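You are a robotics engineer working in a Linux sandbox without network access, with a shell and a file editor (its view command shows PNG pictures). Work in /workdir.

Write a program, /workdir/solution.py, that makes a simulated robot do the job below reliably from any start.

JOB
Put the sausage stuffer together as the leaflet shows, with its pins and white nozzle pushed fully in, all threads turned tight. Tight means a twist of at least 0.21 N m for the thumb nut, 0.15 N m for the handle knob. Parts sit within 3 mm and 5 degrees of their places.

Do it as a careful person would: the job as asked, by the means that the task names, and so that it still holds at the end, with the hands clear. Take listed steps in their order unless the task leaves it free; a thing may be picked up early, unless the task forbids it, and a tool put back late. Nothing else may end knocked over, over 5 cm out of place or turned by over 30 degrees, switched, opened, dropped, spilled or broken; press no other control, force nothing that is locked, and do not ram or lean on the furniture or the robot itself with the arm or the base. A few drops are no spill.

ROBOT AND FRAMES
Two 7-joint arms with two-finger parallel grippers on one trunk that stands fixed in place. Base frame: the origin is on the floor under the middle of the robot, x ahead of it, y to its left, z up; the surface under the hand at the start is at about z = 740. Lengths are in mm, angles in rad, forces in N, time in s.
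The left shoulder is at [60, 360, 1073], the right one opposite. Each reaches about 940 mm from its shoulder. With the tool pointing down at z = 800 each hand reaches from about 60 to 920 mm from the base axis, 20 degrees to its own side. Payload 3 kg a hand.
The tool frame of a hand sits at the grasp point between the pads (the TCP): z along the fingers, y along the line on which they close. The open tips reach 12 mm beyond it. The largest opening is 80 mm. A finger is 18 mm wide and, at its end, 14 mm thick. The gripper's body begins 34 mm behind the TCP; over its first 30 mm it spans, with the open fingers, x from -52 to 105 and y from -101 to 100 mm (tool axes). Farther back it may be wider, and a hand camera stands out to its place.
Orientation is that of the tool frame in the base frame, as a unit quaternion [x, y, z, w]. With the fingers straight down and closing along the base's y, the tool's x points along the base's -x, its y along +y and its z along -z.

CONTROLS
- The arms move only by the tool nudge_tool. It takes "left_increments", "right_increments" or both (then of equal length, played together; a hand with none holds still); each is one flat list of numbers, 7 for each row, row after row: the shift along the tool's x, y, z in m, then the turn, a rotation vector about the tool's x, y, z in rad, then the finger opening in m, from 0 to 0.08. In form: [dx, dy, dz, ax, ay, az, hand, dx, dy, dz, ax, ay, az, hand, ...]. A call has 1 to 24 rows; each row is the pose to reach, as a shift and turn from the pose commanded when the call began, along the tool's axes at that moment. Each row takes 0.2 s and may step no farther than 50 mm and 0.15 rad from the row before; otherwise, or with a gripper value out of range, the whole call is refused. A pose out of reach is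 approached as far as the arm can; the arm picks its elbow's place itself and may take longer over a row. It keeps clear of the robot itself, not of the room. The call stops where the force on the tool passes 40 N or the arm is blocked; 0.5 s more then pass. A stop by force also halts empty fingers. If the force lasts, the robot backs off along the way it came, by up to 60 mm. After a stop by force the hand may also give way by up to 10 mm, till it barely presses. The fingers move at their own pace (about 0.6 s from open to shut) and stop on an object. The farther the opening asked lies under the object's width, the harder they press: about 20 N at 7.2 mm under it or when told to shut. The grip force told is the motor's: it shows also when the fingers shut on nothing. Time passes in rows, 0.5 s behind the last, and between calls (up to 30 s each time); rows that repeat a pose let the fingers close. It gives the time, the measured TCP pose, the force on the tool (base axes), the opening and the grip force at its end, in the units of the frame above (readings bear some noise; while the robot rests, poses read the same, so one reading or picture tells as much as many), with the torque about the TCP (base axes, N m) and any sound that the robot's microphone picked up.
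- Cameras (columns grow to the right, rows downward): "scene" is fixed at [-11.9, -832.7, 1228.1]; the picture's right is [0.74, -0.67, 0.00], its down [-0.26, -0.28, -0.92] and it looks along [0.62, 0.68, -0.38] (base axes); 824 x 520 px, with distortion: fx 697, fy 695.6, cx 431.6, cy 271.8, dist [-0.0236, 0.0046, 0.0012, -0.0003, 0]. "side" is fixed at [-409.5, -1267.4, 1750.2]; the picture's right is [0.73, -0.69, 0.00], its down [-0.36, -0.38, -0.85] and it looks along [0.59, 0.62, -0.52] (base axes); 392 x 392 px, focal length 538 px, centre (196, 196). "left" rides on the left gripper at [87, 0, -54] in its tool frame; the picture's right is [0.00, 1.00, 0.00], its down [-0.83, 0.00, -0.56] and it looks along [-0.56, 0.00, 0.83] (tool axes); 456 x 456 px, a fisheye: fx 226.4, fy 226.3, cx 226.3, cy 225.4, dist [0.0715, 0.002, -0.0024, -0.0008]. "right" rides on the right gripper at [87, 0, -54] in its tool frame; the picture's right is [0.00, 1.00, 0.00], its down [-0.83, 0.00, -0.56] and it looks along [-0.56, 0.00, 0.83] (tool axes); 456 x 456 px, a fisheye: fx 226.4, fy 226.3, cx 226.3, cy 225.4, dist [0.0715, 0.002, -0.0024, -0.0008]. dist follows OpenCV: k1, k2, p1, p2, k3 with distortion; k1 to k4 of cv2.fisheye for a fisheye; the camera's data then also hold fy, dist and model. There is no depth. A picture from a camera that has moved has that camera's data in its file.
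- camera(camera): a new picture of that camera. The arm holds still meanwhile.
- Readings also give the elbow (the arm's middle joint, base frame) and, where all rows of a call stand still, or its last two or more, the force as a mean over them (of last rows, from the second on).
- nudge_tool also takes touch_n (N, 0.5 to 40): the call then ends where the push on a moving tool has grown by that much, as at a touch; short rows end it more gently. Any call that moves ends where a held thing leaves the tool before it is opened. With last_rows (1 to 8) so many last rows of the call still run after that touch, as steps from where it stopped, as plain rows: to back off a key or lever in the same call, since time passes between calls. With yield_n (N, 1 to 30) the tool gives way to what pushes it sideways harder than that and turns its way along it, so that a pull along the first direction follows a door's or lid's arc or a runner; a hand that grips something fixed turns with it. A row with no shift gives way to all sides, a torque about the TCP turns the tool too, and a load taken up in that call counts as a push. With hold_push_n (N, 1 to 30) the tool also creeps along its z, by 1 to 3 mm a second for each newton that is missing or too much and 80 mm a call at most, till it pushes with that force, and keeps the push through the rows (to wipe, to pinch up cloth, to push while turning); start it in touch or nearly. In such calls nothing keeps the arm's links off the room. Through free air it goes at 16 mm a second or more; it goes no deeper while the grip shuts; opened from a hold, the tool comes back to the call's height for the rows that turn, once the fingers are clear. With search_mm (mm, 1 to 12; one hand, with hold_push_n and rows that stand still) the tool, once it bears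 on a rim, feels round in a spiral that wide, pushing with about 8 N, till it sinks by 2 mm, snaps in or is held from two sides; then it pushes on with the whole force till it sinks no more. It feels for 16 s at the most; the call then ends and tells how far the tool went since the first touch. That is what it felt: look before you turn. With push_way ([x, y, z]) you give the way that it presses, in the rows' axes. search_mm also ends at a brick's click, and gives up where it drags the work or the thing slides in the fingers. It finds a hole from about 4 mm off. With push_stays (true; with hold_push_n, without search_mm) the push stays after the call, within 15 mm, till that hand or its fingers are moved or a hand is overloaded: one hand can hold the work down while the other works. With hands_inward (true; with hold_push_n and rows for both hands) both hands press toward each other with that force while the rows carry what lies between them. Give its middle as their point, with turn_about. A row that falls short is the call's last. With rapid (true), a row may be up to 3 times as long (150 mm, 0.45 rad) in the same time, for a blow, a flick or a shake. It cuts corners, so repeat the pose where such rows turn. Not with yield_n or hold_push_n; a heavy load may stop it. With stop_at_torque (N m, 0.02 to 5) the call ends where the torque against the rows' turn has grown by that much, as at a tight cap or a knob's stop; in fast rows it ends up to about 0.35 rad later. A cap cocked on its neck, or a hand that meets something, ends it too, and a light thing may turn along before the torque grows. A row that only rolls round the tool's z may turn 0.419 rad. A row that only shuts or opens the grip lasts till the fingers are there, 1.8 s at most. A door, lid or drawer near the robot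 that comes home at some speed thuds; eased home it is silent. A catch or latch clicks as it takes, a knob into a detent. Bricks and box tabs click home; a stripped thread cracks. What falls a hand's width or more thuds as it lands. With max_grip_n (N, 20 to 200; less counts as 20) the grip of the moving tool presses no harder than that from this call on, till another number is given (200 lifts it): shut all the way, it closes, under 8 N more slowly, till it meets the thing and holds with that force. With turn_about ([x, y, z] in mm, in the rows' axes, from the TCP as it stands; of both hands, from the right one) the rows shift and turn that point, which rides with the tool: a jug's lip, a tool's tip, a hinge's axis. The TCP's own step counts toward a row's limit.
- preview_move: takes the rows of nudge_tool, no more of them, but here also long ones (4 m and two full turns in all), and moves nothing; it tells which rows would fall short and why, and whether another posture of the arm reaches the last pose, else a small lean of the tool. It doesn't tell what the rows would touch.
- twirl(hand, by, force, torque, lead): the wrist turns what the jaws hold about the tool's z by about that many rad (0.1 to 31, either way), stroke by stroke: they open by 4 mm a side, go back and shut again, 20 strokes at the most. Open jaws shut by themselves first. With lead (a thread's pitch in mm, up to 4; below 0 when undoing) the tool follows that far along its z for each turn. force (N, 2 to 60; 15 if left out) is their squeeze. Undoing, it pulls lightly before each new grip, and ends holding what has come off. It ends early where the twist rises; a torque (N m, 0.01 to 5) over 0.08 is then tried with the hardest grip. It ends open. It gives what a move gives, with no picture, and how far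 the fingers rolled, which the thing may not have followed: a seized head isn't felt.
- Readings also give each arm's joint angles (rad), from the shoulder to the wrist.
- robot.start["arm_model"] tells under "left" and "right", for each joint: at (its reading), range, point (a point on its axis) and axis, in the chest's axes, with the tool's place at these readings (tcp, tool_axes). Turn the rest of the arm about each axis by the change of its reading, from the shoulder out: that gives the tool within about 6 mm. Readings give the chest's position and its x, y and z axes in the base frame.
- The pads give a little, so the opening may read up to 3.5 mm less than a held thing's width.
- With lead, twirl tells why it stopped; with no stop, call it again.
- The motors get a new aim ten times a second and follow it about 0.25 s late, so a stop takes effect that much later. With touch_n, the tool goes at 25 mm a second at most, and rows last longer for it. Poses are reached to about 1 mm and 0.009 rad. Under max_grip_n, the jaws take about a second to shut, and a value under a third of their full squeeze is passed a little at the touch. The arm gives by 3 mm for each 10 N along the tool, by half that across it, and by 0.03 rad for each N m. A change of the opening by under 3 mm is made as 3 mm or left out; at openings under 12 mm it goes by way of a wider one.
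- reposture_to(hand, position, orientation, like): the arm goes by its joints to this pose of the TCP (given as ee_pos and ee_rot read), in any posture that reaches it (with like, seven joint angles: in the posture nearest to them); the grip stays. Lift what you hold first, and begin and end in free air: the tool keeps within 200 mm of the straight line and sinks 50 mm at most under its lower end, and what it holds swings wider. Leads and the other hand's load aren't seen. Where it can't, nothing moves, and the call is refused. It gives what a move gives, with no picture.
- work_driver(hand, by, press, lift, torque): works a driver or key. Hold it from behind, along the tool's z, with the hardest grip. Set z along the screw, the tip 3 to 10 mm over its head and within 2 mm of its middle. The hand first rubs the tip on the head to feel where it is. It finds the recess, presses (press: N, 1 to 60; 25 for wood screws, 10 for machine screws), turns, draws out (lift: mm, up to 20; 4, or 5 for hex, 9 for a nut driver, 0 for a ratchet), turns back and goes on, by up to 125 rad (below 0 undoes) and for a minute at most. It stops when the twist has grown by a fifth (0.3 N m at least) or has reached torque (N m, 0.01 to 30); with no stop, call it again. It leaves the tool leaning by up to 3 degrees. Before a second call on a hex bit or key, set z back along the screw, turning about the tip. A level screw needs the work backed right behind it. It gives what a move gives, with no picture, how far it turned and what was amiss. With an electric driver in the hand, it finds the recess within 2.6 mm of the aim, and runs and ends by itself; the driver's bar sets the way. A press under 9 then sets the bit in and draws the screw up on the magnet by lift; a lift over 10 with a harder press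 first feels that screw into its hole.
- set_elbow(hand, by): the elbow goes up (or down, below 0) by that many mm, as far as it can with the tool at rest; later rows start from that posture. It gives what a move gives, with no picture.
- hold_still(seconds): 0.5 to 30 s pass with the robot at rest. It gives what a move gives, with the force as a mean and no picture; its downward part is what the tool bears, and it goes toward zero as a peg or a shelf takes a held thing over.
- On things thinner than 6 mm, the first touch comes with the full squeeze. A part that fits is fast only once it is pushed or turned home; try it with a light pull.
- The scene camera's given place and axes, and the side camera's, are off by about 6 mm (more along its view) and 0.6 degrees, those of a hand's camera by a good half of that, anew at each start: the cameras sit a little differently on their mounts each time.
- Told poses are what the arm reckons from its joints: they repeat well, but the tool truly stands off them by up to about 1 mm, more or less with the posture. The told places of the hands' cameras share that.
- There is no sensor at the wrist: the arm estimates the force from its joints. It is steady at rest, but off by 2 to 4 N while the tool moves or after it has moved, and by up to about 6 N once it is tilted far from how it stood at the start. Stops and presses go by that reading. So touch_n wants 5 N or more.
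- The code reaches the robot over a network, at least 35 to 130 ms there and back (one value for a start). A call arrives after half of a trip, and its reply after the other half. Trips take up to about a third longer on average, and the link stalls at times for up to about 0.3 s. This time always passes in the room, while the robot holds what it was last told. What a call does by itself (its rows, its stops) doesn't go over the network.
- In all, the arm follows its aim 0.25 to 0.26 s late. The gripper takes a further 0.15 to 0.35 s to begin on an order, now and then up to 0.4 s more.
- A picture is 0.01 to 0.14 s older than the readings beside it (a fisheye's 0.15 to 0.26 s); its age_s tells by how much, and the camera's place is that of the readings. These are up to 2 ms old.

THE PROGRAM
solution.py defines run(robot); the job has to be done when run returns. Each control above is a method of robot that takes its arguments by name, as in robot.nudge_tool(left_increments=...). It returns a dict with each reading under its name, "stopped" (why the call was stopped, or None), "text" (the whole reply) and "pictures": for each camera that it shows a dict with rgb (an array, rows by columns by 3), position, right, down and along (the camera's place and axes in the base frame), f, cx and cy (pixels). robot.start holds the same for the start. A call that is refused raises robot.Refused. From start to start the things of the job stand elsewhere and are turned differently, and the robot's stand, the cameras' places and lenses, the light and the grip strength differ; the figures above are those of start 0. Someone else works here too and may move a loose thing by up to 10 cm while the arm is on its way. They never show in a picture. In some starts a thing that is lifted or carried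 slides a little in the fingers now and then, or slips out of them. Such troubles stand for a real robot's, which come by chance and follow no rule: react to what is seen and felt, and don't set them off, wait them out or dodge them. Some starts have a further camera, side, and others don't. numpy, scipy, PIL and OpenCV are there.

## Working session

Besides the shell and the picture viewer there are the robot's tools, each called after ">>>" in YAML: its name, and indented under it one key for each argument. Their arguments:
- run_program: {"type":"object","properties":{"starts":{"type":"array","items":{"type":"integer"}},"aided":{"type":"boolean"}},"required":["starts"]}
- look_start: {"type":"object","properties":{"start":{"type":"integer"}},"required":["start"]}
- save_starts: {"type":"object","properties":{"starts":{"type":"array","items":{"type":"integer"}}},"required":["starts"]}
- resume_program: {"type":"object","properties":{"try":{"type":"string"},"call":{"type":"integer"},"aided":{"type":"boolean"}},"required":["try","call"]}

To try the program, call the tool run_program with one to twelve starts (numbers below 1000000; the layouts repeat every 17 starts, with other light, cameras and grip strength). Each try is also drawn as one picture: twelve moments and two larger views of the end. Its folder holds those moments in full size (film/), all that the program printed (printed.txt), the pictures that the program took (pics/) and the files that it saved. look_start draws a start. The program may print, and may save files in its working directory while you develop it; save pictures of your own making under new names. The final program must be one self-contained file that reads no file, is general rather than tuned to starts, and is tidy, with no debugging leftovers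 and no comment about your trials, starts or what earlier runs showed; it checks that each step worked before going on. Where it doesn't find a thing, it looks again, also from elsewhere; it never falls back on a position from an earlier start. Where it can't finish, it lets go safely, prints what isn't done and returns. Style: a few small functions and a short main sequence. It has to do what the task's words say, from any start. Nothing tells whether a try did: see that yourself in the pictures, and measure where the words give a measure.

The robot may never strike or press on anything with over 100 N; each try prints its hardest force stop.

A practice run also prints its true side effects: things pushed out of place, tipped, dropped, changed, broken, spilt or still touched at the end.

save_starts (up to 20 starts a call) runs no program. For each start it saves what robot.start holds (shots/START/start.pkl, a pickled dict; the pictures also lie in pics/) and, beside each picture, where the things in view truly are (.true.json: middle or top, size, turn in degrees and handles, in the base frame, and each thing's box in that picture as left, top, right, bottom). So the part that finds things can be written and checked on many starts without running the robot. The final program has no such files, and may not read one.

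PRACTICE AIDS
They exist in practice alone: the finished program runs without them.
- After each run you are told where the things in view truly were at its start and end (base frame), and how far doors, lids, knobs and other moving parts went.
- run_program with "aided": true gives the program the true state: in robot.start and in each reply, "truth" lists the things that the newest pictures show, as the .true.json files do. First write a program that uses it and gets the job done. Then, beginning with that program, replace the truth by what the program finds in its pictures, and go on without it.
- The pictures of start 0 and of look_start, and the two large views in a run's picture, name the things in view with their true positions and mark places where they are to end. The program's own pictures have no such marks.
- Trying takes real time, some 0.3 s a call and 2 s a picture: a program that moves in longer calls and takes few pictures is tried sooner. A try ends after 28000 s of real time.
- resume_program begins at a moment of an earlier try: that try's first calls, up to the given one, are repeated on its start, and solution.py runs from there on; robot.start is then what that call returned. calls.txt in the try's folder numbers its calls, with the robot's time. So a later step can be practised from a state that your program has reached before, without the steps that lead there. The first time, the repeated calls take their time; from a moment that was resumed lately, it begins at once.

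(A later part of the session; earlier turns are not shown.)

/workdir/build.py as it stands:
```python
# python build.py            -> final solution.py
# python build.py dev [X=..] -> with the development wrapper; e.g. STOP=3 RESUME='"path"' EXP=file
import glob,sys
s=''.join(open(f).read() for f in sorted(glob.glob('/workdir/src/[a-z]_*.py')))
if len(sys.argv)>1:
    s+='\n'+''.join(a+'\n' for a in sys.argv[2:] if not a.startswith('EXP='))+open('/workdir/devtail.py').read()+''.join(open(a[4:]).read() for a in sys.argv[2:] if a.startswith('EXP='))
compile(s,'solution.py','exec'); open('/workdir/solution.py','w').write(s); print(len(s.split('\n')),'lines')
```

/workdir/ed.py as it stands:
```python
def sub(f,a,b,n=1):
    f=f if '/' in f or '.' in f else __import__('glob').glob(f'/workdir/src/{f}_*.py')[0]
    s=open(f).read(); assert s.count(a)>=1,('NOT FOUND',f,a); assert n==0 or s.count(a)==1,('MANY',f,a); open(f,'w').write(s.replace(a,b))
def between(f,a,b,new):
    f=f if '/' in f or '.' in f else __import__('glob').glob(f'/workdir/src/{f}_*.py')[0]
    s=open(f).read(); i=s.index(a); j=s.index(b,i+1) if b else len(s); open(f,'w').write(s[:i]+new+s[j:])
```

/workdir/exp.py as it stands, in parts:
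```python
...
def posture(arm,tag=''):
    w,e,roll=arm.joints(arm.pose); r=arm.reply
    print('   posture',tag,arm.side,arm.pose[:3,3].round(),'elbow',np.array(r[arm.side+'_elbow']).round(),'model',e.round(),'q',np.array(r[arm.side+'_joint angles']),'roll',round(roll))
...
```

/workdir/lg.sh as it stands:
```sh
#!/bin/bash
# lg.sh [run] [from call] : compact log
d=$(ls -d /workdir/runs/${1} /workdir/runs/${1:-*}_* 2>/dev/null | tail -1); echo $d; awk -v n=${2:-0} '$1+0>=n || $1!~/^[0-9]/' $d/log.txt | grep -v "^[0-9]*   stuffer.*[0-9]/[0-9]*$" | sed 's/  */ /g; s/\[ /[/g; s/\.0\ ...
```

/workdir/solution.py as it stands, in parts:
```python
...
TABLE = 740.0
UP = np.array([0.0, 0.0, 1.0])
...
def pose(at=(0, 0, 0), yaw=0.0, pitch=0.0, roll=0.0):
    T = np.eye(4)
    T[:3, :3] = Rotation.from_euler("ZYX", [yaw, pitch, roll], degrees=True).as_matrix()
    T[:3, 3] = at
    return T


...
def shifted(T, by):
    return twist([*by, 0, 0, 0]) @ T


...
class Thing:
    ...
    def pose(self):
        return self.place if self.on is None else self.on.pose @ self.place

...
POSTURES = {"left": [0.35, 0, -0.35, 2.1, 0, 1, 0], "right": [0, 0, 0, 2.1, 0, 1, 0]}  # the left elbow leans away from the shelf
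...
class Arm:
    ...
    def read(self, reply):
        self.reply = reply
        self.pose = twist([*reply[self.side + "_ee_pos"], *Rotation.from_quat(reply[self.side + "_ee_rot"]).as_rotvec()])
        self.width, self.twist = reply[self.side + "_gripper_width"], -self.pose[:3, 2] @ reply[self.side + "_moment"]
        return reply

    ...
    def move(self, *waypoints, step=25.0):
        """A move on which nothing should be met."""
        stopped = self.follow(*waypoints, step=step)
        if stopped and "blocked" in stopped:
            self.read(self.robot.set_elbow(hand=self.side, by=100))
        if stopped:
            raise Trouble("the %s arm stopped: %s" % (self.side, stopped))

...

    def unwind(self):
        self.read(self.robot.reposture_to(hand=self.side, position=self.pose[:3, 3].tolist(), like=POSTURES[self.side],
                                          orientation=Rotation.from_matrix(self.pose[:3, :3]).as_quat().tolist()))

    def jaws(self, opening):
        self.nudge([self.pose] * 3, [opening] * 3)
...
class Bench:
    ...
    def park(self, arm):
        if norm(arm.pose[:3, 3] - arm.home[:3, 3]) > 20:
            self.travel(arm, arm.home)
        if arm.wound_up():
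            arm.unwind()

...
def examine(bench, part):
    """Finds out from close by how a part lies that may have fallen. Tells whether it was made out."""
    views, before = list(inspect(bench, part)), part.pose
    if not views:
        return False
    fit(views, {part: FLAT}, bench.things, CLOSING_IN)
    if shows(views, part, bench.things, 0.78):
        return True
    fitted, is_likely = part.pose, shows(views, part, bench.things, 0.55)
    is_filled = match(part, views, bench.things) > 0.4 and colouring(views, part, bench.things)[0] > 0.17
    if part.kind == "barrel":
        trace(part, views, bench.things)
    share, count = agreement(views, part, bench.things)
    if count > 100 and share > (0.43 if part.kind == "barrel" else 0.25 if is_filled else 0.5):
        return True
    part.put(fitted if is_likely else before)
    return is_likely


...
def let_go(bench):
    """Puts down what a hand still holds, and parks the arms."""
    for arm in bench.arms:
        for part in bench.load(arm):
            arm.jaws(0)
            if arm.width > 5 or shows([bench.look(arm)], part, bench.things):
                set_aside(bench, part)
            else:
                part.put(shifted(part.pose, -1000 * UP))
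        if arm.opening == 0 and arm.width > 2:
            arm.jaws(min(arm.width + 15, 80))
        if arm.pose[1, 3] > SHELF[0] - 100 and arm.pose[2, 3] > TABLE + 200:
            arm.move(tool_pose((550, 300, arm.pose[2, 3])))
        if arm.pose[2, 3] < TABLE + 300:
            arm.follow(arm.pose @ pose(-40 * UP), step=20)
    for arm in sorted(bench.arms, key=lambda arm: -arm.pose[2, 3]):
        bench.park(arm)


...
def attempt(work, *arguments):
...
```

```bash
cd /workdir; export OMP_NUM_THREADS=1; cat > /tmp/e1.py <<'EOF'
from ed import *
sub('g','''    if count > 100 and share > (0.43 if part.kind == "barrel" else 0.25 if is_filled else 0.5):
''','''    least = {"barrel": 0.43, "plunger": 0.33}.get(part.kind, 0.25) if is_filled or part.kind == "barrel" else 0.5
    if count > 100 and share > least:
''')
sub('b','''    def unwind(self):
        self.read(self.robot.reposture_to(hand=self.side, position=self.pose[:3, 3].tolist(), like=POSTURES[self.side],
                                          orientation=Rotation.from_matrix(self.pose[:3, :3]).as_quat().tolist()))
''','''    def unwind(self):
        """Goes home by the joints, into the usual posture."""
        self.read(self.robot.reposture_to(hand=self.side, position=self.home[:3, 3].tolist(), like=POSTURES[self.side],
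                                          orientation=Rotation.from_matrix(self.home[:3, :3]).as_quat().tolist()))
''')
sub('h','''        bench.park(arm)
''','''        if not attempt(bench.park, arm):
            arm.move(shifted(arm.pose, max(TABLE + 380 - arm.pose[2, 3], 0) * UP), step=15)
            arm.unwind()
''')
EOF
PYTHONPATH=. python /tmp/e1.py; grep -n "unwind" src/*.py; python build.py dev MAXSB=8; python -c "import ast;ast.parse(open('solution.py').read())"
```

```text
src/b_arm.py:134:    def unwind(self):
src/d_bench.py:93:            arm.unwind()
src/h_work.py:292:            arm.unwind()
2123 lines
```

>>> run_program:
  starts: [63,64,65,66,67,68,69,70,71,72,73,74]
  aided: true

```text
start 63: the program ran to its end; ended at 2417 s after 1107 calls; force stops 0; side effects: none; picture: runs/070_start63/film.png
truly, at the start (base frame, mm): stuffer base middle [701.0, -156.0, 768.0], turned -90.0 degrees; column middle [711.0, 137.0, 834.0], turned -83.0 degrees; lock pin middle [476.0, -256.0, 748.0], turned -109.0 degrees; column middle [718.0, 82.0, 834.0], turned -83.0 degrees; lock pin middle [465.0, -4.0, 748.0], turned -72.0 degrees; stuffer barrel middle [708.0, -432.0, 797.0], turned 109.0 degrees; wide nozzle middle [648.0, 81.0, 770.0], turned -65.0 degrees; plunger middle [705.0, -595.0, 850.0], turned -30.0 degrees; barrel cover middle [524.0, -376.0, 754.0], turned -81.0 degrees; cross bar middle [514.0, 139.0, 746.0], turned -126.0 degrees; plunger handle middle [652.0, 261.0, 748.0], turned -76.0 degrees; narrow nozzle middle [724.0, 30.0, 827.0], turned -83.0 degrees; thumb nut middle [518.0, -99.0, 751.0], turned -80.0 degrees; thumb nut middle [534.0, -187.0, 751.0], turned -88.0 degrees; handle knob middle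 [429.0, -364.0, 752.0], turned -108.0 degrees; parts holder middle [680.0, 83.0, 767.0], turned -83.0 degrees
truly, at the end (base frame, mm): stuffer base middle [703.0, -183.0, 768.0], turned -91.0 degrees; column middle [709.0, -95.0, 844.0], turned -92.0 degrees; lock pin middle [693.0, -271.0, 780.0], turned -93.0 degrees; column middle [705.0, -271.0, 844.0], turned -92.0 degrees; lock pin middle [697.0, -95.0, 780.0], turned -94.0 degrees; stuffer barrel middle [693.0, -183.0, 813.0], turned -91.0 degrees; wide nozzle middle [604.0, -181.0, 778.0], turned 85.0 degrees; plunger middle [707.0, -183.0, 870.0], turned -98.0 degrees; barrel cover middle [708.0, -183.0, 878.0], turned 36.0 degrees; cross bar middle [708.0, -183.0, 912.0], turned -91.0 degrees; plunger handle middle [707.0, -183.0, 958.0], turned -92.0 degrees; narrow nozzle middle [755.0, -251.0, 813.0], turned -120.0 degrees; thumb nut middle [709.0, -95.0, 929.0], turned -77.0 degrees; thumb nut middle [705.0, -271.0, 929.0], turned 53.0 degrees; handle knob middle [707.0, -183.0, 978.0], turned -151.0 degrees
Setback: the right arm stopped: stopped in row 14 (right hand): the held thing left the tool; the commanded pose is now the measured one
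Setback: the right arm stopped: stopped in row 1 (right hand): the held thing left the tool; the commanded pose is now the measured one
Setback: the right arm stopped: stopped in row 5 (right hand): the held thing left the tool; the commanded pose is now the measured one
The stuffer is put together.

start 64: the program ran to its end; ended at 2245 s after 1056 calls; force stops 0; side effects: none; picture: runs/070_start64/film.png
truly, at the start (base frame, mm): stuffer base middle [683.0, -142.0, 768.0], turned -89.0 degrees; column middle [758.0, 180.0, 834.0], turned -113.0 degrees; lock pin middle [473.0, -99.0, 748.0], turned 133.0 degrees; column middle [737.0, 130.0, 834.0], turned -113.0 degrees; lock pin middle [493.0, -303.0, 748.0], turned -171.0 degrees; stuffer barrel middle [698.0, -351.0, 797.0], turned -79.0 degrees; wide nozzle middle [675.0, 164.0, 770.0], turned -95.0 degrees; plunger middle [613.0, -477.0, 850.0], turned 9.0 degrees; barrel cover middle [452.0, -422.0, 754.0], turned -145.0 degrees; cross bar middle [569.0, 112.0, 746.0], turned 93.0 degrees; plunger handle middle [462.0, 134.0, 748.0], turned 144.0 degrees; narrow nozzle middle [716.0, 81.0, 827.0], turned -113.0 degrees; thumb nut middle [546.0, -203.0, 751.0], turned -73.0 degrees; thumb nut middle [620.0, -560.0, 751.0], turned 135.0 degrees; handle knob middle [873.0, -363.0, 752.0], turned -78.0 degrees; parts holder middle [704.0, 149.0, 767.0], turned -113.0 degrees
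truly, at the end (base frame, mm): stuffer base middle [686.0, -193.0, 768.0], turned -91.0 degrees; column middle [688.0, -281.0, 844.0], turned -92.0 degrees; lock pin middle [676.0, -281.0, 780.0], turned -91.0 degrees; column middle [692.0, -105.0, 844.0], turned -92.0 degrees; lock pin middle [668.0, -104.0, 786.0], turned -92.0 degrees; stuffer barrel middle [676.0, -192.0, 813.0], turned -92.0 degrees; wide nozzle middle [586.0, -189.0, 777.0], turned -81.0 degrees; plunger middle [690.0, -193.0, 870.0], turned 28.0 degrees; barrel cover middle [690.0, -193.0, 878.0], turned -12.0 degrees; cross bar middle [690.0, -193.0, 912.0], turned 89.0 degrees; plunger handle middle [689.0, -194.0, 958.0], turned 88.0 degrees; narrow nozzle middle [738.0, -260.0, 813.0], turned -120.0 degrees; thumb nut middle [688.0, -281.0, 929.0], turned 61.0 degrees; thumb nut middle [692.0, -105.0, 929.0], turned -169.0 degrees; handle knob middle [690.0, -193.0, 978.0], turned 154.0 degrees
Setback: the pin is no longer where it was
The stuffer is put together.

start 65: the program ran to its end; ended at 2888 s after 1213 calls; force stops 0; side effects: stuff handle is still touched; picture: runs/070_start65/film.png
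truly, at the start (base frame, mm): stuffer base middle [771.0, -207.0, 768.0], turned 5.0 degrees; column middle [793.0, 223.0, 834.0], turned -52.0 degrees; lock pin middle [498.0, -203.0, 748.0], turned 157.0 degrees; column middle [827.0, 180.0, 834.0], turned -52.0 degrees; lock pin middle [589.0, -279.0, 748.0], turned -86.0 degrees; stuffer barrel middle [762.0, -384.0, 797.0], turned 78.0 degrees; wide nozzle middle [767.0, 143.0, 770.0], turned -34.0 degrees; plunger middle [723.0, -604.0, 850.0], turned -39.0 degrees; barrel cover middle [583.0, -405.0, 754.0], turned -27.0 degrees; cross bar middle [607.0, 132.0, 746.0], turned -107.0 degrees; plunger handle middle [719.0, 19.0, 748.0], turned 0.0 degrees; narrow nozzle middle [859.0, 138.0, 827.0], turned -52.0 degrees; thumb nut middle [596.0, -84.0, 751.0], turned 16.0 degrees; thumb nut middle [520.0, -22.0, 751.0], turned -2.0 degrees; handle knob middle [741.0, -490.0, 752.0], turned -10.0 degrees; parts holder middle [794.0, 161.0, 767.0], turned -52.0 degrees
truly, at the end (base frame, mm): stuffer base middle [715.0, -324.0, 768.0], turned -46.0 degrees; column middle [656.0, -258.0, 844.0], turned -46.0 degrees; lock pin middle [768.0, -396.0, 779.0], turned -44.0 degrees; column middle [779.0, -384.0, 844.0], turned 134.0 degrees; lock pin middle [648.0, -266.0, 780.0], turned -45.0 degrees; stuffer barrel middle [707.0, -331.0, 813.0], turned -44.0 degrees; wide nozzle middle [642.0, -397.0, 776.0], turned 123.0 degrees; plunger middle [718.0, -320.0, 870.0], turned 154.0 degrees; barrel cover middle [718.0, -320.0, 878.0], turned -88.0 degrees; cross bar middle [718.0, -320.0, 912.0], turned 134.0 degrees; plunger handle middle [717.0, -320.0, 958.0], turned -46.0 degrees; narrow nozzle middle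 [799.0, -333.0, 813.0], turned 167.0 degrees; thumb nut middle [656.0, -258.0, 929.0], turned -84.0 degrees; thumb nut middle [779.0, -384.0, 929.0], turned -93.0 degrees; handle knob middle [718.0, -320.0, 983.0], turned -82.0 degrees; leaflet middle [1053.0, -64.0, 873.0], turned -94.0 degrees
Setback: the right arm stopped: stopped in row 5 (right hand): the held thing left the tool; the commanded pose is now the measured one
Setback: the knob does not get tight

start 66: the program ran to its end; ended at 2128 s after 944 calls; force stops 0; side effects: none; picture: runs/070_start66/film.png
truly, at the start (base frame, mm): stuffer base middle [713.0, -54.0, 768.0], turned -105.0 degrees; column middle [770.0, 275.0, 834.0], turned -95.0 degrees; lock pin middle [472.0, 87.0, 748.0], turned 5.0 degrees; column middle [765.0, 220.0, 834.0], turned -95.0 degrees; lock pin middle [491.0, -75.0, 748.0], turned -17.0 degrees; stuffer barrel middle [703.0, -301.0, 797.0], turned -92.0 degrees; wide nozzle middle [696.0, 234.0, 770.0], turned -77.0 degrees; plunger middle [624.0, -425.0, 850.0], turned 64.0 degrees; barrel cover middle [520.0, -263.0, 754.0], turned 22.0 degrees; cross bar middle [589.0, 235.0, 746.0], turned -103.0 degrees; plunger handle middle [500.0, 265.0, 748.0], turned -75.0 degrees; narrow nozzle middle [760.0, 167.0, 827.0], turned -95.0 degrees; thumb nut middle [482.0, -144.0, 751.0], turned 41.0 degrees; thumb nut middle [491.0, -10.0, 751.0], turned 80.0 degrees; handle knob middle [809.0, -396.0, 752.0], turned 97.0 degrees; parts holder middle [728.0, 229.0, 767.0], turned -95.0 degrees
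truly, at the end (base frame, mm): stuffer base middle [714.0, -54.0, 768.0], turned -105.0 degrees; column middle [695.0, -140.0, 844.0], turned -105.0 degrees; lock pin middle [729.0, 32.0, 780.0], turned -105.0 degrees; column middle [740.0, 30.0, 844.0], turned -106.0 degrees; lock pin middle [684.0, -137.0, 780.0], turned -106.0 degrees; stuffer barrel middle [704.0, -52.0, 813.0], turned -105.0 degrees; wide nozzle middle [617.0, -30.0, 777.0], turned -91.0 degrees; plunger middle [718.0, -55.0, 870.0], turned -19.0 degrees; barrel cover middle [718.0, -56.0, 878.0], turned 113.0 degrees; cross bar middle [718.0, -56.0, 912.0], turned -105.0 degrees; plunger handle middle [719.0, -55.0, 958.0], turned -105.0 degrees; narrow nozzle middle [748.0, -132.0, 813.0], turned 180.0 degrees; thumb nut middle [740.0, 30.0, 929.0], turned 24.0 degrees; thumb nut middle [695.0, -140.0, 929.0], turned 39.0 degrees; handle knob middle [718.0, -55.0, 978.0], turned 14.0 degrees
Setback: no free way for the left arm
Setback: no hand gets at the knob
The stuffer is put together.

start 67: the program ran to its end; ended at 2710 s after 1427 calls; force stops 0; side effects: stuff nut on the floor; picture: runs/070_start67/film.png
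truly, at the start (base frame, mm): stuffer base middle [641.0, -36.0, 768.0], turned -91.0 degrees; column middle [620.0, 245.0, 834.0], turned -95.0 degrees; lock pin middle [531.0, -205.0, 748.0], turned 172.0 degrees; column middle [616.0, 190.0, 834.0], turned -95.0 degrees; lock pin middle [659.0, -223.0, 748.0], turned -116.0 degrees; stuffer barrel middle [746.0, -371.0, 797.0], turned -173.0 degrees; wide nozzle middle [547.0, 203.0, 770.0], turned -76.0 degrees; plunger middle [464.0, -474.0, 850.0], turned -43.0 degrees; barrel cover middle [476.0, -19.0, 754.0], turned 178.0 degrees; cross bar middle [718.0, 263.0, 746.0], turned 94.0 degrees; plunger handle middle [445.0, 218.0, 748.0], turned 180.0 degrees; narrow nozzle middle [611.0, 138.0, 827.0], turned -95.0 degrees; thumb nut middle [592.0, -260.0, 751.0], turned -159.0 degrees; thumb nut middle [449.0, 145.0, 751.0], turned 111.0 degrees; handle knob middle [455.0, -146.0, 752.0], turned 165.0 degrees; parts holder middle [579.0, 198.0, 767.0], turned -95.0 degrees
truly, at the end (base frame, mm): 
Setback: the pin does not go in
Setback: the right arm stopped: stopped in row 6 (right hand): the held thing left the tool; the commanded pose is now the measured one
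Setback: the right arm stopped: stopped in row 10 (right hand): the held thing left the tool; the commanded pose is now the measured one
Setback: cannot find the nut
Setback: cannot find the nut
Setback: the nut is no longer where it was
Setback: the nut is no longer where it was
Setback: the nut is no longer where it was
Setback: the nut is no longer where it was

start 68: the program ran to its end; ended at 2470 s after 1287 calls; force stops 0; side effects: none; picture: runs/070_start68/film.png
truly, at the start (base frame, mm): stuffer base middle [636.0, -150.0, 768.0], turned -90.0 degrees; column middle [728.0, 148.0, 834.0], turned -109.0 degrees; lock pin middle [516.0, -224.0, 748.0], turned -177.0 degrees; column middle [710.0, 96.0, 834.0], turned -109.0 degrees; lock pin middle [435.0, -8.0, 748.0], turned 150.0 degrees; stuffer barrel middle [634.0, -367.0, 797.0], turned 118.0 degrees; wide nozzle middle [646.0, 126.0, 770.0], turned -91.0 degrees; plunger middle [551.0, -572.0, 850.0], turned -177.0 degrees; barrel cover middle [476.0, -403.0, 754.0], turned -132.0 degrees; cross bar middle [583.0, 258.0, 746.0], turned 7.0 degrees; plunger handle middle [465.0, 115.0, 748.0], turned 150.0 degrees; narrow nozzle middle [692.0, 46.0, 827.0], turned -109.0 degrees; thumb nut middle [497.0, -21.0, 751.0], turned -103.0 degrees; thumb nut middle [759.0, -83.0, 751.0], turned -55.0 degrees; handle knob middle [473.0, -93.0, 752.0], turned 7.0 degrees; parts holder middle [676.0, 113.0, 767.0], turned -109.0 degrees
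truly, at the end (base frame, mm): stuffer base middle [636.0, -151.0, 768.0], turned -90.0 degrees; column middle [640.0, -239.0, 844.0], turned -92.0 degrees; lock pin middle [629.0, -63.0, 780.0], turned -91.0 degrees; column middle [641.0, -63.0, 844.0], turned -91.0 degrees; lock pin middle [629.0, -238.0, 780.0], turned -90.0 degrees; stuffer barrel middle [627.0, -151.0, 813.0], turned -91.0 degrees; wide nozzle middle [537.0, -149.0, 777.0], turned 77.0 degrees; plunger middle [641.0, -150.0, 870.0], turned -157.0 degrees; barrel cover middle [642.0, -150.0, 878.0], turned -29.0 degrees; cross bar middle [641.0, -151.0, 912.0], turned 90.0 degrees; plunger handle middle [642.0, -150.0, 958.0], turned 90.0 degrees; narrow nozzle middle [690.0, -217.0, 813.0], turned -150.0 degrees; thumb nut middle [641.0, -63.0, 929.0], turned -113.0 degrees; thumb nut middle [640.0, -239.0, 929.0], turned -5.0 degrees; handle knob middle [641.0, -150.0, 978.0], turned -20.0 degrees
Setback: the bar does not go in
Setback: the bar does not go in
The stuffer is put together.

start 69: the program ran to its end; ended at 2115 s after 928 calls; force stops 0; side effects: none; picture: runs/070_start69/film.png
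truly, at the start (base frame, mm): stuffer base middle [672.0, -140.0, 768.0], turned -88.0 degrees; column middle [717.0, 186.0, 834.0], turned -62.0 degrees; lock pin middle [783.0, -255.0, 748.0], turned -177.0 degrees; column middle [742.0, 137.0, 834.0], turned -62.0 degrees; lock pin middle [520.0, -208.0, 748.0], turned -161.0 degrees; stuffer barrel middle [785.0, -389.0, 797.0], turned 152.0 degrees; wide nozzle middle [677.0, 112.0, 770.0], turned -44.0 degrees; plunger middle [774.0, -552.0, 850.0], turned -82.0 degrees; barrel cover middle [625.0, -469.0, 754.0], turned -129.0 degrees; cross bar middle [580.0, 130.0, 746.0], turned -90.0 degrees; plunger handle middle [511.0, 185.0, 748.0], turned -112.0 degrees; narrow nozzle middle [767.0, 90.0, 827.0], turned -62.0 degrees; thumb nut middle [469.0, 60.0, 751.0], turned 55.0 degrees; thumb nut middle [550.0, -277.0, 751.0], turned 175.0 degrees; handle knob middle [483.0, -311.0, 752.0], turned 136.0 degrees; parts holder middle [707.0, 125.0, 767.0], turned -62.0 degrees
truly, at the end (base frame, mm): stuffer base middle [648.0, -140.0, 768.0], turned -88.0 degrees; column middle [655.0, -228.0, 844.0], turned -89.0 degrees; lock pin middle [637.0, -52.0, 780.0], turned -89.0 degrees; column middle [649.0, -52.0, 844.0], turned -89.0 degrees; lock pin middle [643.0, -228.0, 780.0], turned -89.0 degrees; stuffer barrel middle [638.0, -141.0, 813.0], turned -88.0 degrees; wide nozzle middle [549.0, -145.0, 778.0], turned 88.0 degrees; plunger middle [653.0, -139.0, 870.0], turned 42.0 degrees; barrel cover middle [653.0, -140.0, 878.0], turned -70.0 degrees; cross bar middle [652.0, -140.0, 912.0], turned -88.0 degrees; plunger handle middle [653.0, -139.0, 958.0], turned -88.0 degrees; narrow nozzle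 middle [704.0, -205.0, 813.0], turned -104.0 degrees; thumb nut middle [649.0, -52.0, 929.0], turned 50.0 degrees; thumb nut middle [655.0, -228.0, 929.0], turned -171.0 degrees; handle knob middle [653.0, -139.0, 978.0], turned -75.0 degrees
The stuffer is put together.

start 70: the program ran to its end; ended at 2197 s after 987 calls; force stops 4, the hardest at 40 N; side effects: none; picture: runs/070_start70/film.png
truly, at the start (base frame, mm): stuffer base middle [626.0, -168.0, 768.0], turned 125.0 degrees; column middle [715.0, 171.0, 834.0], turned -126.0 degrees; lock pin middle [436.0, -143.0, 748.0], turned 122.0 degrees; column middle [683.0, 126.0, 834.0], turned -126.0 degrees; lock pin middle [443.0, -287.0, 748.0], turned -96.0 degrees; stuffer barrel middle [468.0, -535.0, 797.0], turned 155.0 degrees; wide nozzle middle [631.0, 173.0, 770.0], turned -108.0 degrees; plunger middle [645.0, -419.0, 850.0], turned -77.0 degrees; barrel cover middle [429.0, -363.0, 754.0], turned -90.0 degrees; cross bar middle [454.0, 139.0, 746.0], turned -77.0 degrees; plunger handle middle [375.0, 102.0, 748.0], turned -99.0 degrees; narrow nozzle middle [652.0, 83.0, 827.0], turned -126.0 degrees; thumb nut middle [394.0, -16.0, 751.0], turned 4.0 degrees; thumb nut middle [376.0, -245.0, 751.0], turned 106.0 degrees; handle knob middle [631.0, -605.0, 752.0], turned 139.0 degrees; parts holder middle [656.0, 152.0, 767.0], turned -126.0 degrees
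truly, at the end (base frame, mm): stuffer base middle [592.0, -105.0, 768.0], turned 124.0 degrees; column middle [539.0, -34.0, 844.0], turned 123.0 degrees; lock pin middle [647.0, -174.0, 780.0], turned 123.0 degrees; column middle [637.0, -180.0, 844.0], turned -57.0 degrees; lock pin middle [549.0, -28.0, 780.0], turned 122.0 degrees; stuffer barrel middle [599.0, -100.0, 813.0], turned 124.0 degrees; wide nozzle middle [674.0, -50.0, 777.0], turned -69.0 degrees; plunger middle [587.0, -108.0, 870.0], turned -83.0 degrees; barrel cover middle [587.0, -108.0, 878.0], turned -86.0 degrees; cross bar middle [589.0, -108.0, 912.0], turned -56.0 degrees; plunger handle middle [587.0, -107.0, 958.0], turned -56.0 degrees; narrow nozzle middle [510.0, -80.0, 813.0], turned -115.0 degrees; thumb nut middle [637.0, -180.0, 929.0], turned 33.0 degrees; thumb nut middle [539.0, -34.0, 929.0], turned 135.0 degrees; handle knob middle [587.0, -108.0, 978.0], turned -129.0 degrees
The stuffer is put together.

start 71: the program ran to its end; ended at 2961 s after 1175 calls; force stops 0; side effects: stuff handle is still touched; picture: runs/070_start71/film.png
truly, at the start (base frame, mm): stuffer base middle [679.0, -23.0, 768.0], turned -175.0 degrees; column middle [767.0, 331.0, 834.0], turned -86.0 degrees; lock pin middle [660.0, 144.0, 748.0], turned -111.0 degrees; column middle [770.0, 277.0, 834.0], turned -86.0 degrees; lock pin middle [508.0, -87.0, 748.0], turned -176.0 degrees; stuffer barrel middle [734.0, -260.0, 797.0], turned 140.0 degrees; wide nozzle middle [700.0, 279.0, 770.0], turned -68.0 degrees; plunger middle [633.0, -487.0, 850.0], turned -130.0 degrees; barrel cover middle [569.0, -200.0, 754.0], turned 64.0 degrees; cross bar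 middle [560.0, 303.0, 746.0], turned 105.0 degrees; plunger handle middle [462.0, 80.0, 748.0], turned -110.0 degrees; narrow nozzle middle [774.0, 224.0, 827.0], turned -86.0 degrees; thumb nut middle [418.0, -334.0, 751.0], turned -104.0 degrees; thumb nut middle [505.0, -312.0, 751.0], turned 120.0 degrees; handle knob middle [473.0, -255.0, 752.0], turned -11.0 degrees; parts holder middle [733.0, 279.0, 767.0], turned -86.0 degrees
truly, at the end (base frame, mm): stuffer base middle [667.0, -58.0, 768.0], turned 169.0 degrees; column middle [580.0, -44.0, 844.0], turned 169.0 degrees; lock pin middle [755.0, -67.0, 780.0], turned 168.0 degrees; column middle [752.0, -79.0, 844.0], turned 169.0 degrees; lock pin middle [582.0, -33.0, 780.0], turned 169.0 degrees; stuffer barrel middle [669.0, -48.0, 813.0], turned 168.0 degrees; wide nozzle middle [688.0, 45.0, 775.0], turned -29.0 degrees; plunger middle [667.0, -62.0, 870.0], turned 107.0 degrees; barrel cover middle [667.0, -62.0, 878.0], turned 154.0 degrees; cross bar middle [666.0, -62.0, 912.0], turned -11.0 degrees; plunger handle middle [667.0, -63.0, 958.0], turned 169.0 degrees; narrow nozzle middle [592.0, -97.0, 813.0], turned -128.0 degrees; thumb nut middle [580.0, -44.0, 929.0], turned -53.0 degrees; thumb nut middle [753.0, -79.0, 929.0], turned 43.0 degrees; handle knob middle [667.0, -62.0, 982.0], turned -33.0 degrees; leaflet middle [928.0, -48.0, 873.0], turned -90.0 degrees
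Setback: the pin is no longer where it was
Setback: the left arm stopped: stopped in row 12 (left hand): the held thing left the tool; the commanded pose is now the measured one
Setback: the knob does not get tight

start 72: the program ran to its end; ended at 2545 s after 1028 calls; force stops 0; side effects: none; picture: runs/070_start72/film.png
truly, at the start (base frame, mm): stuffer base middle [552.0, -14.0, 768.0], turned -171.0 degrees; column middle [686.0, 276.0, 834.0], turned -102.0 degrees; lock pin middle [431.0, 132.0, 748.0], turned -62.0 degrees; column middle [675.0, 222.0, 834.0], turned -102.0 degrees; lock pin middle [580.0, 116.0, 748.0], turned 85.0 degrees; stuffer barrel middle [575.0, -247.0, 797.0], turned 8.0 degrees; wide nozzle middle [608.0, 244.0, 770.0], turned -83.0 degrees; plunger middle [667.0, -421.0, 850.0], turned -65.0 degrees; barrel cover middle [431.0, -297.0, 754.0], turned 171.0 degrees; cross bar middle [521.0, 269.0, 746.0], turned 87.0 degrees; plunger handle middle [430.0, 226.0, 748.0], turned 43.0 degrees; narrow nozzle middle [664.0, 170.0, 827.0], turned -102.0 degrees; thumb nut middle [419.0, -196.0, 751.0], turned -114.0 degrees; thumb nut middle [359.0, -189.0, 751.0], turned -90.0 degrees; handle knob middle [579.0, -420.0, 752.0], turned 156.0 degrees; leaflet middle [858.0, -119.0, 873.0], turned -98.0 degrees
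truly, at the end (base frame, mm): stuffer base middle [553.0, -13.0, 768.0], turned -171.0 degrees; column middle [467.0, -32.0, 844.0], turned -171.0 degrees; lock pin middle [639.0, 8.0, 780.0], turned -171.0 degrees; column middle [641.0, -4.0, 844.0], turned 9.0 degrees; lock pin middle [464.0, -20.0, 780.0], turned -171.0 degrees; stuffer barrel middle [551.0, -4.0, 813.0], turned -170.0 degrees; wide nozzle middle [536.0, 85.0, 777.0], turned -157.0 degrees; plunger middle [554.0, -19.0, 870.0], turned -129.0 degrees; barrel cover middle [554.0, -18.0, 878.0], turned -87.0 degrees; cross bar middle [554.0, -18.0, 912.0], turned -170.0 degrees; plunger handle middle [555.0, -18.0, 958.0], turned 10.0 degrees; narrow nozzle middle [496.0, -77.0, 813.0], turned -126.0 degrees; thumb nut middle [467.0, -32.0, 929.0], turned -149.0 degrees; thumb nut middle [641.0, -4.0, 929.0], turned 71.0 degrees; handle knob middle [554.0, -19.0, 978.0], turned 51.0 degrees
Setback: the bar is no longer where it was
The stuffer is put together.

start 73: the program ran to its end; ended at 2858 s after 1166 calls; force stops 0; side effects: none; picture: runs/070_start73/film.png
truly, at the start (base frame, mm): stuffer base middle [739.0, -25.0, 768.0], turned -96.0 degrees; column middle [752.0, 324.0, 834.0], turned -73.0 degrees; lock pin middle [619.0, -256.0, 748.0], turned 59.0 degrees; column middle [769.0, 272.0, 834.0], turned -73.0 degrees; lock pin middle [589.0, 370.0, 748.0], turned -88.0 degrees; stuffer barrel middle [751.0, -321.0, 797.0], turned 15.0 degrees; wide nozzle middle [700.0, 258.0, 770.0], turned -54.0 degrees; plunger middle [883.0, -371.0, 850.0], turned -69.0 degrees; barrel cover middle [613.0, -517.0, 754.0], turned -8.0 degrees; cross bar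 middle [873.0, 230.0, 746.0], turned -91.0 degrees; plunger handle middle [590.0, 71.0, 748.0], turned 114.0 degrees; narrow nozzle middle [784.0, 221.0, 827.0], turned -73.0 degrees; thumb nut middle [556.0, -60.0, 751.0], turned -6.0 degrees; thumb nut middle [556.0, -195.0, 751.0], turned -147.0 degrees; handle knob middle [539.0, -398.0, 752.0], turned -82.0 degrees; parts holder middle [731.0, 266.0, 767.0], turned -73.0 degrees
truly, at the end (base frame, mm): stuffer base middle [708.0, -28.0, 768.0], turned -97.0 degrees; column middle [702.0, -116.0, 844.0], turned -97.0 degrees; lock pin middle [690.0, -115.0, 780.0], turned -96.0 degrees; column middle [722.0, 59.0, 844.0], turned -97.0 degrees; lock pin middle [711.0, 60.0, 780.0], turned -97.0 degrees; stuffer barrel middle [698.0, -27.0, 813.0], turned -97.0 degrees; wide nozzle middle [609.0, -17.0, 777.0], turned -85.0 degrees; plunger middle [713.0, -28.0, 870.0], turned 77.0 degrees; barrel cover middle [713.0, -29.0, 878.0], turned 59.0 degrees; cross bar middle [713.0, -28.0, 912.0], turned 83.0 degrees; plunger handle middle [713.0, -28.0, 958.0], turned 84.0 degrees; narrow nozzle middle [754.0, -100.0, 813.0], turned 175.0 degrees; thumb nut middle [722.0, 59.0, 929.0], turned -30.0 degrees; thumb nut middle [702.0, -116.0, 929.0], turned -126.0 degrees; handle knob middle [713.0, -28.0, 978.0], turned 10.0 degrees
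Setback: the right arm stopped: stopped in row 5 (right hand): the held thing left the tool; the commanded pose is now the measured one
Setback: the right arm stopped: stopped in row 10 (right hand): the held thing left the tool; the commanded pose is now the measured one
Setback: the knob does not get tight
The stuffer is put together.

start 74: the program ran to its end; ended at 1918 s after 876 calls; force stops 0; side effects: none; picture: runs/070_start74/film.png
truly, at the start (base frame, mm): stuffer base middle [709.0, -76.0, 768.0], turned -86.0 degrees; column middle [828.0, 232.0, 834.0], turned -93.0 degrees; lock pin middle [565.0, -221.0, 748.0], turned 70.0 degrees; column middle [825.0, 178.0, 834.0], turned -93.0 degrees; lock pin middle [853.0, -191.0, 748.0], turned -97.0 degrees; stuffer barrel middle [819.0, -367.0, 797.0], turned -77.0 degrees; wide nozzle middle [756.0, 189.0, 770.0], turned -75.0 degrees; plunger middle [508.0, -426.0, 850.0], turned 13.0 degrees; barrel cover middle [684.0, -336.0, 754.0], turned 177.0 degrees; cross bar middle [635.0, 224.0, 746.0], turned -83.0 degrees; plunger handle middle [540.0, 177.0, 748.0], turned -33.0 degrees; narrow nozzle middle [823.0, 125.0, 827.0], turned -93.0 degrees; thumb nut middle [545.0, -31.0, 751.0], turned -103.0 degrees; thumb nut middle [654.0, -244.0, 751.0], turned -101.0 degrees; handle knob middle [849.0, -458.0, 752.0], turned -121.0 degrees; parts holder middle [788.0, 185.0, 767.0], turned -93.0 degrees
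truly, at the end (base frame, mm): stuffer base middle [680.0, -79.0, 768.0], turned -86.0 degrees; column middle [678.0, 9.0, 844.0], turned 93.0 degrees; lock pin middle [678.0, -167.0, 780.0], turned -86.0 degrees; column middle [689.0, -166.0, 844.0], turned -87.0 degrees; lock pin middle [666.0, 8.0, 780.0], turned -86.0 degrees; stuffer barrel middle [670.0, -79.0, 813.0], turned -87.0 degrees; wide nozzle middle [580.0, -84.0, 777.0], turned 80.0 degrees; plunger middle [685.0, -78.0, 870.0], turned -102.0 degrees; barrel cover middle [685.0, -79.0, 878.0], turned 75.0 degrees; cross bar middle [684.0, -79.0, 912.0], turned -86.0 degrees; plunger handle middle [685.0, -79.0, 958.0], turned -86.0 degrees; narrow nozzle middle [738.0, -141.0, 813.0], turned 170.0 degrees; thumb nut middle [689.0, -166.0, 929.0], turned -110.0 degrees; thumb nut middle [678.0, 9.0, 929.0], turned -87.0 degrees; handle knob middle [685.0, -78.0, 978.0], turned 174.0 degrees
The stuffer is put together.
```

```bash
cd /workdir; for s in 63 64 65 66 67 68 69 70 71 72 73 74; do echo $s $(tail -1 runs/070_start$s/log.txt); done; for s in 65 71 73; do n=$(grep -n "STEP 13" runs/070_start$s/log.txt | head -1 | cut -d: -f2 | cut -d' ' -f1); ./lg.sh 070_start$s $n 200 60; done
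```

```text
63 1107 END t 2417/3357 cpu 244 mem 284
64 1056 END t 2245/3523 cpu 223 mem 217
65 1213 END t 2888/6002 cpu 174 mem 329
66 944 END t 2128/3414 cpu 223 mem 217
67 1427 END t 2710/2779 cpu 445 mem 426
68 1287 END t 2470/4038 cpu 231 mem 217
69 928 END t 2115/3208 cpu 178 mem 217
70 987 END t 2197/3631 cpu 202 mem 218
71 1175 END t 2961/6013 cpu 207 mem 330
72 1028 END t 2545/5259 cpu 122 mem 217
73 1166 END t 2858/5490 cpu 190 mem 218
74 876 END t 1918/3083 cpu 149 mem 217
/workdir/runs/070_start65
878 stuffer [0 0 0.1 0.3] 0.64/1342 handle [1.9 -1.2 0.3 -0.1 0.8 -0.7] 0.75/232 col 0.46
878 TRUE handle [0.3 -1 218] y-1 t0 z210.0;
878 STEP 13 knob
878 PLAN knob SEAT right from [741 -490] grip 0 cost 1 t 1721/2259
881 locate knob [-0.6 0.2 0 -0] 0.60/81 col 0.89 e [1 1 0] t0
884 locate knob [0.2 -0.2 0 -0] 0.56/109 col 0.89 e [1 1 0] t0
886 feel left 0.2 free F [-0.1 -0.1 2.1]
888 take True width 27.2
891 held [-0.7 -0.5 -0.2 -0 -0 -0] 0.58/181 col 0.71 e [0 1 -0] t1
891 stuffer [-0.1 -0.1 -0 -0] 0.57/1708 plunger [-0.5 -1.5 0.1 0 0 -0] 0.74/27 col 0.00
894 held [-0.4 -0.5 -0 0 -0 -0] 0.59/181 col 0.63 e [-0 1 -0] t0
894 stuffer [0.6 -0.5 -0.6 0.2] 0.65/1628 plunger [-0.1 -0.9 0.1 0 0 -0] 0.75/26 col 0.00
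897 held [-0.2 -0.8 -0.5 -0 -0 -0] 0.58/178 col 0.67 e [-0 1 -1] t0
897 stuffer [-0.1 0.7 0.5 -0.2] 0.56/2004 plunger [-0.4 -1.1 0.1 0 0 -0] 0.73/34 col 0.00
900 held [-0.3 -0.7 -0.5 -0 -0 -0] 0.61/178 col 0.63 e [-1 1 0] t0
900 stuffer [-0.1 -0 0.4 0] 0.55/2213 plunger [-0.6 -1.2 0.1 0 0 -0] 0.79/29 col 0.00
904 feel left 3.3 free F [-0.1 0.5 7.3]
909 stuffer [-0 -0 0.3 0.1] 0.61/1665 knob [-0.1 -0.5 7.2 -0.3 -0.3 -0] 0.52/179 col 0.84
909 TRUE knob [0.3 -1 245] y-54 t0 z233.0;
913 stuffer [1.6 1.2 -0.2 -0] 0.54/1428 plunger [-0.6 -1.2 0.1 0 0 -0] 0.00/0 col 0.00
918 feel left 0.5 free F [-2.7 -0.1 1.8]
920 steady
923 feel left -0.1 free F [0.1 -0.1 2.5]
1147 >>> Setback: the knob does not get tight
1179 search base True [718.3 -320.1 740] up 1.00 0.61/2135 col 0.55 e [-0 -1 0] t0
1189 on seat knob True [-0.3 0.3 5.6 0.3 -0.2 0] 0.47/459 col 0.73 e [-2 0 1] t0
1189 SURVEY done t 2804/5853 [3.7 -3.4 -2.1 0.1 0.2 -0.2] [1.1 2.2 1 0 -0 0]
1189 STEP 13 knob
1191 unwind right
1196 stuffer [0.5 1.7 -0.2 -0.1] 0.52/1692 plunger [-0.6 -1.2 0.1 0 0 -0] 0.00/0 col 0.00
1201 feel left -0.3 free F [0.6 0 2.1]
1203 steady
1206 feel left -0.2 free F [0.4 1 2.6]
1213 WATCHDOG
1213 EXIT
1213 END t 2888/6002 cpu 174 mem 329
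/workdir/runs/070_start71
812 stuffer [0.1 -0.2 0.3 -0] 0.64/1413 handle [1.6 -0.8 -1.6 0.1 -0.3 -0] 0.81/343 col 0.30
812 TRUE handle [0.4 1 218] y0 t0 z210.0;
812 STEP 13 knob
812 PLAN knob SEAT right from [474 -256] grip 0 cost 2 t 1678/2153
815 locate knob [-0.4 0.7 0 -0] 0.68/81 col 0.80 e [0 1 0] t0
818 locate knob [-0.4 0.2 0 -0] 0.51/109 col 0.68 e [1 1 0] t0
820 feel left -0.1 free F [-1.2 -0.4 0]
822 take True width 26.1
825 held [-0.7 -0.2 -0.4 0 -0 0] 0.57/143 col 0.58 e [-1 -0 -0] t1
825 stuffer [0 0.2 -0.1 0.3] 0.57/1581 plunger [-0.7 -1 1 0 0 -0] 0.66/28 col 0.00
828 held [-0.6 0.2 -0.1 0 -0 -0] 0.56/143 col 0.43 e [0 0 -0] t0
828 stuffer [-0 -0.3 -0 0] 0.63/1651 plunger [-0.4 -0.4 1 0 0 -0] 0.68/28 col 0.00
831 held [-1 -0.4 -0.3 0 -0 0] 0.53/161 col 0.45 e [-1 -0 -0] t0
831 stuffer [0.3 0.3 0 0.5] 0.52/1834 plunger [-1 -0.7 1 0 0 -0] 0.81/35 col 0.00
834 held [-0.7 -0.3 -0.2 0 -0 0] 0.58/142 col 0.46 e [-0 -0 -0] t0
834 stuffer [0.3 -0.2 -0.1 -0] 0.52/1994 plunger [-1 -1 1 0 0 -0] 0.91/25 col 0.00
838 feel left 3.1 free F [-2.8 0.8 3.4]
843 stuffer [-0.1 -0.1 0 0.1] 0.59/1760 knob [-0.5 -0.1 7.1 -0.2 -0.3 0] 0.43/175 col 0.69
843 TRUE knob [-0.6 0.1 245] y97 t0 z233.0;
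847 stuffer [-0.9 1.4 -0.5 -0.3] 0.51/1317 plunger [-1 -1 1 0 0 -0] 0.00/0 col 0.00
852 feel left 0.3 free F [-1.6 -1.5 -1.3]
854 steady
857 feel left -0.4 free F [-1.5 0.1 1]
1081 >>> Setback: the knob does not get tight
1088 unwind left
1114 search base True [664.9 -62 740] up 1.00 0.63/2913 col 0.59 e [1 0 0] t0
1125 on seat knob True [0.5 0.1 6.4 -1.2 -0.7 0] 0.51/519 col 0.63 e [-1 -0 1] t0
1125 SURVEY done t 2763/5556 [2.1 3.1 -1.7 0.1 -0.1 0.1] [2.3 -1.2 -2.2 0 -0.1 -0.2]
1125 STEP 13 knob
1127 unwind right
1132 stuffer [-1.8 -0.8 -0.2 0.1] 0.48/1343 plunger [-1 -1 1 0 0 -0] 0.00/0 col 0.00
1137 feel left 1.1 free F [-1.1 -4.1 -3.1]
1139 steady
1142 feel left -0.6 free F [0.5 -1.6 -1.6]
1175 WATCHDOG
1175 EXIT
1175 END t 2961/6013 cpu 207 mem 330
/workdir/runs/070_start73
770 stuffer [0 -0 0 -0] 0.63/1358 handle [-0.2 0.2 -0.2 0.2 0.4 -0] 0.69/343 col 0.33
770 TRUE handle [-1.5 -0.2 218] y-180 t0 z210.0;
770 STEP 13 knob
770 PLAN knob SEAT right from [539 -398] grip 0 cost 2 t 1560/2016
775 locate knob [-0.5 -0.3 0 -0] 0.66/81 col 0.91 e [0 0 0] t0
778 locate knob [0.1 -0.1 0 0] 0.63/163 col 0.83 e [0 0 0] t0
780 feel left -0.8 free F [-1.7 -0.9 -2.3]
782 take True width 27.6
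783 !! nudge_tool  heard: thud | stopped in row 10 (right hand): the held thing left the tool; the commanded pose is now the measured one
783 >>> Setback: the right arm stopped: stopped in row 10 (right hand): the held thing left the tool; the commanded pose is now the measured one
813 search knob True [574.9 -246.5 740] up 1.00 0.55/249 col 0.75 e [1 -0 1] t90
823 examine knob True at [577.4 -246.5 753.8] tip 90 fill 0.75 0.50/398 col 0.62 e [-1 -0 -1] t90
823 SURVEY done t 1640/2078 [2.4 0.4 3.2 -0.4 -0.3 -0.2] [2 -2.3 3.5 -0.3 -0.3 -0.3]
823 STEP 13 knob
823 PLAN knob to [557 -225] right from [586 -254] grip 3 cost 21 t 1640/2080
825 unwind right
830 locate knob [0 0.5 -1 0] 0.78/121 col 0.72 e [-2 1 -1] t90
833 locate knob [0 -0.1 0.8 0] 0.66/170 col 0.55 e [-1 0 -1] t90
835 feel left -0.6 free F [-2.4 1.7 -1.7]
837 take True width 25.9
840 held [-0.5 -0.2 -0.7 0 0 -0] 0.54/170 col 0.52 e [0 1 0] t13
842 feel left 3.8 touch F [-1.6 -0.4 -0.8]
846 unwind right
856 examine knob True at [556.3 -229.6 751.7] tip 0 fill 0.78 0.44/378 col 0.71 e [-1 1 0] t0
856 PLAN knob SEAT right from [556 -230] grip 0 cost 2 t 1714/2135
858 unwind right
862 locate knob [-0.2 0.3 0 -0] 0.65/81 col 0.82 e [-1 1 0] t0
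865 locate knob [-0.2 0.5 0 0] 0.56/109 col 0.72 e [-0 1 0] t0
867 feel left -0.8 free F [-0.8 0.6 -1.6]
869 take True width 27.3
872 held [-0.9 -0.7 0.2 -0 -0 0] 0.59/175 col 0.67 e [-0 0 0] t0
872 stuffer [0.8 0.6 -0.2 -0.2] 0.62/1576 plunger [-0 -0.6 0.4 -0 0 0] 0.67/24 col 0.00
875 held [-0.5 -0.7 -0.2 -0 -0 0] 0.58/177 col 0.49 e [-0 0 -0] t0
875 stuffer [0.1 -0.1 -0 -0] 0.52/2171 plunger [0.2 -0.7 0.4 -0 0 0] 0.70/38 col 0.00
878 held [-0.9 -0.7 -0.2 -0 -0 0] 0.61/175 col 0.56 e [-1 0 0] t0
878 stuffer [-0 0.1 -0.1 0] 0.57/1718 plunger [0.1 -0.5 0.4 0 0 0] 0.81/26 col 0.00
881 held [-0.8 -0.7 -0.2 -0 -0 0] 0.57/176 col 0.58 e [-1 0 0] t1
881 stuffer [-0.1 -0.3 0.1 0] 0.56/1731 plunger [-0.1 -0.7 0.4 0 0 0] 0.85/16 col 0.00
885 feel left 3.1 free F [-0.9 0.9 3]
890 stuffer [-0 -0 0.1 0] 0.52/2169 knob [0.3 1 7.4 -0.3 -0.1 -0] 0.55/176 col 0.78
890 TRUE knob [-0.4 -1 245] y-89 t0 z233.0;
894 stuffer [0.4 -0.2 1 0.5] 0.58/2133 plunger [0.2 -0.5 0.4 0 0 0] 0.74/8 col 0.00
898 feel left 0.2 free F [1.8 -1.2 -3.4]
900 steady
902 feel left 0 free F [0.4 -0.2 2.5]
1014 >>> Setback: the knob does not get tight
1045 SURVEY done t 2458/4475 [2.5 0.4 3.1 -0.3 -0.3 -0.2] [2.2 -2.2 3.7 -0.3 -0.3 -0.4]
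1045 STEP 13 knob
1048 stuffer [-0.2 0.7 0.3 0.1] 0.53/2128 plunger [-0 -0.7 0.4 0 0 0] 0.99/7 col 0.00
1052 feel left -0.1 free F [1.2 -1.4 -2.4]
1054 steady
1056 feel left 0.3 free F [0.9 0.9 1.9]
1103 twirl the twist at the wrist rose to the torque asked for
1112 twist True need 0.45 [(0.07, 40.2), (0.37, 26.9), (0.41, 26.9), (0.55, 26.9), (0.4, 26.9), (0.45, 27.3), (0.54, 27.3)]
1117 stuffer [-0 -0 0 0] 0.59/1610 knob [0.3 0.1 -0.4 -0.5 0 0] 0.47/178 col 0.65
1117 TRUE knob [-0.6 1 238] y106 t0 z226.0;
1129 feel left 6.5 touch F [-4.5 1.2 2.8]
1130 pressed
1130 TRUE pin [88.7 -12.3 40] y2 t9 z29.0; pin [-87.7 -11.7 40] y0 t9 z29.0;
1138 feel left 7.7 touch F [-3.5 0.4 -0.5]
```

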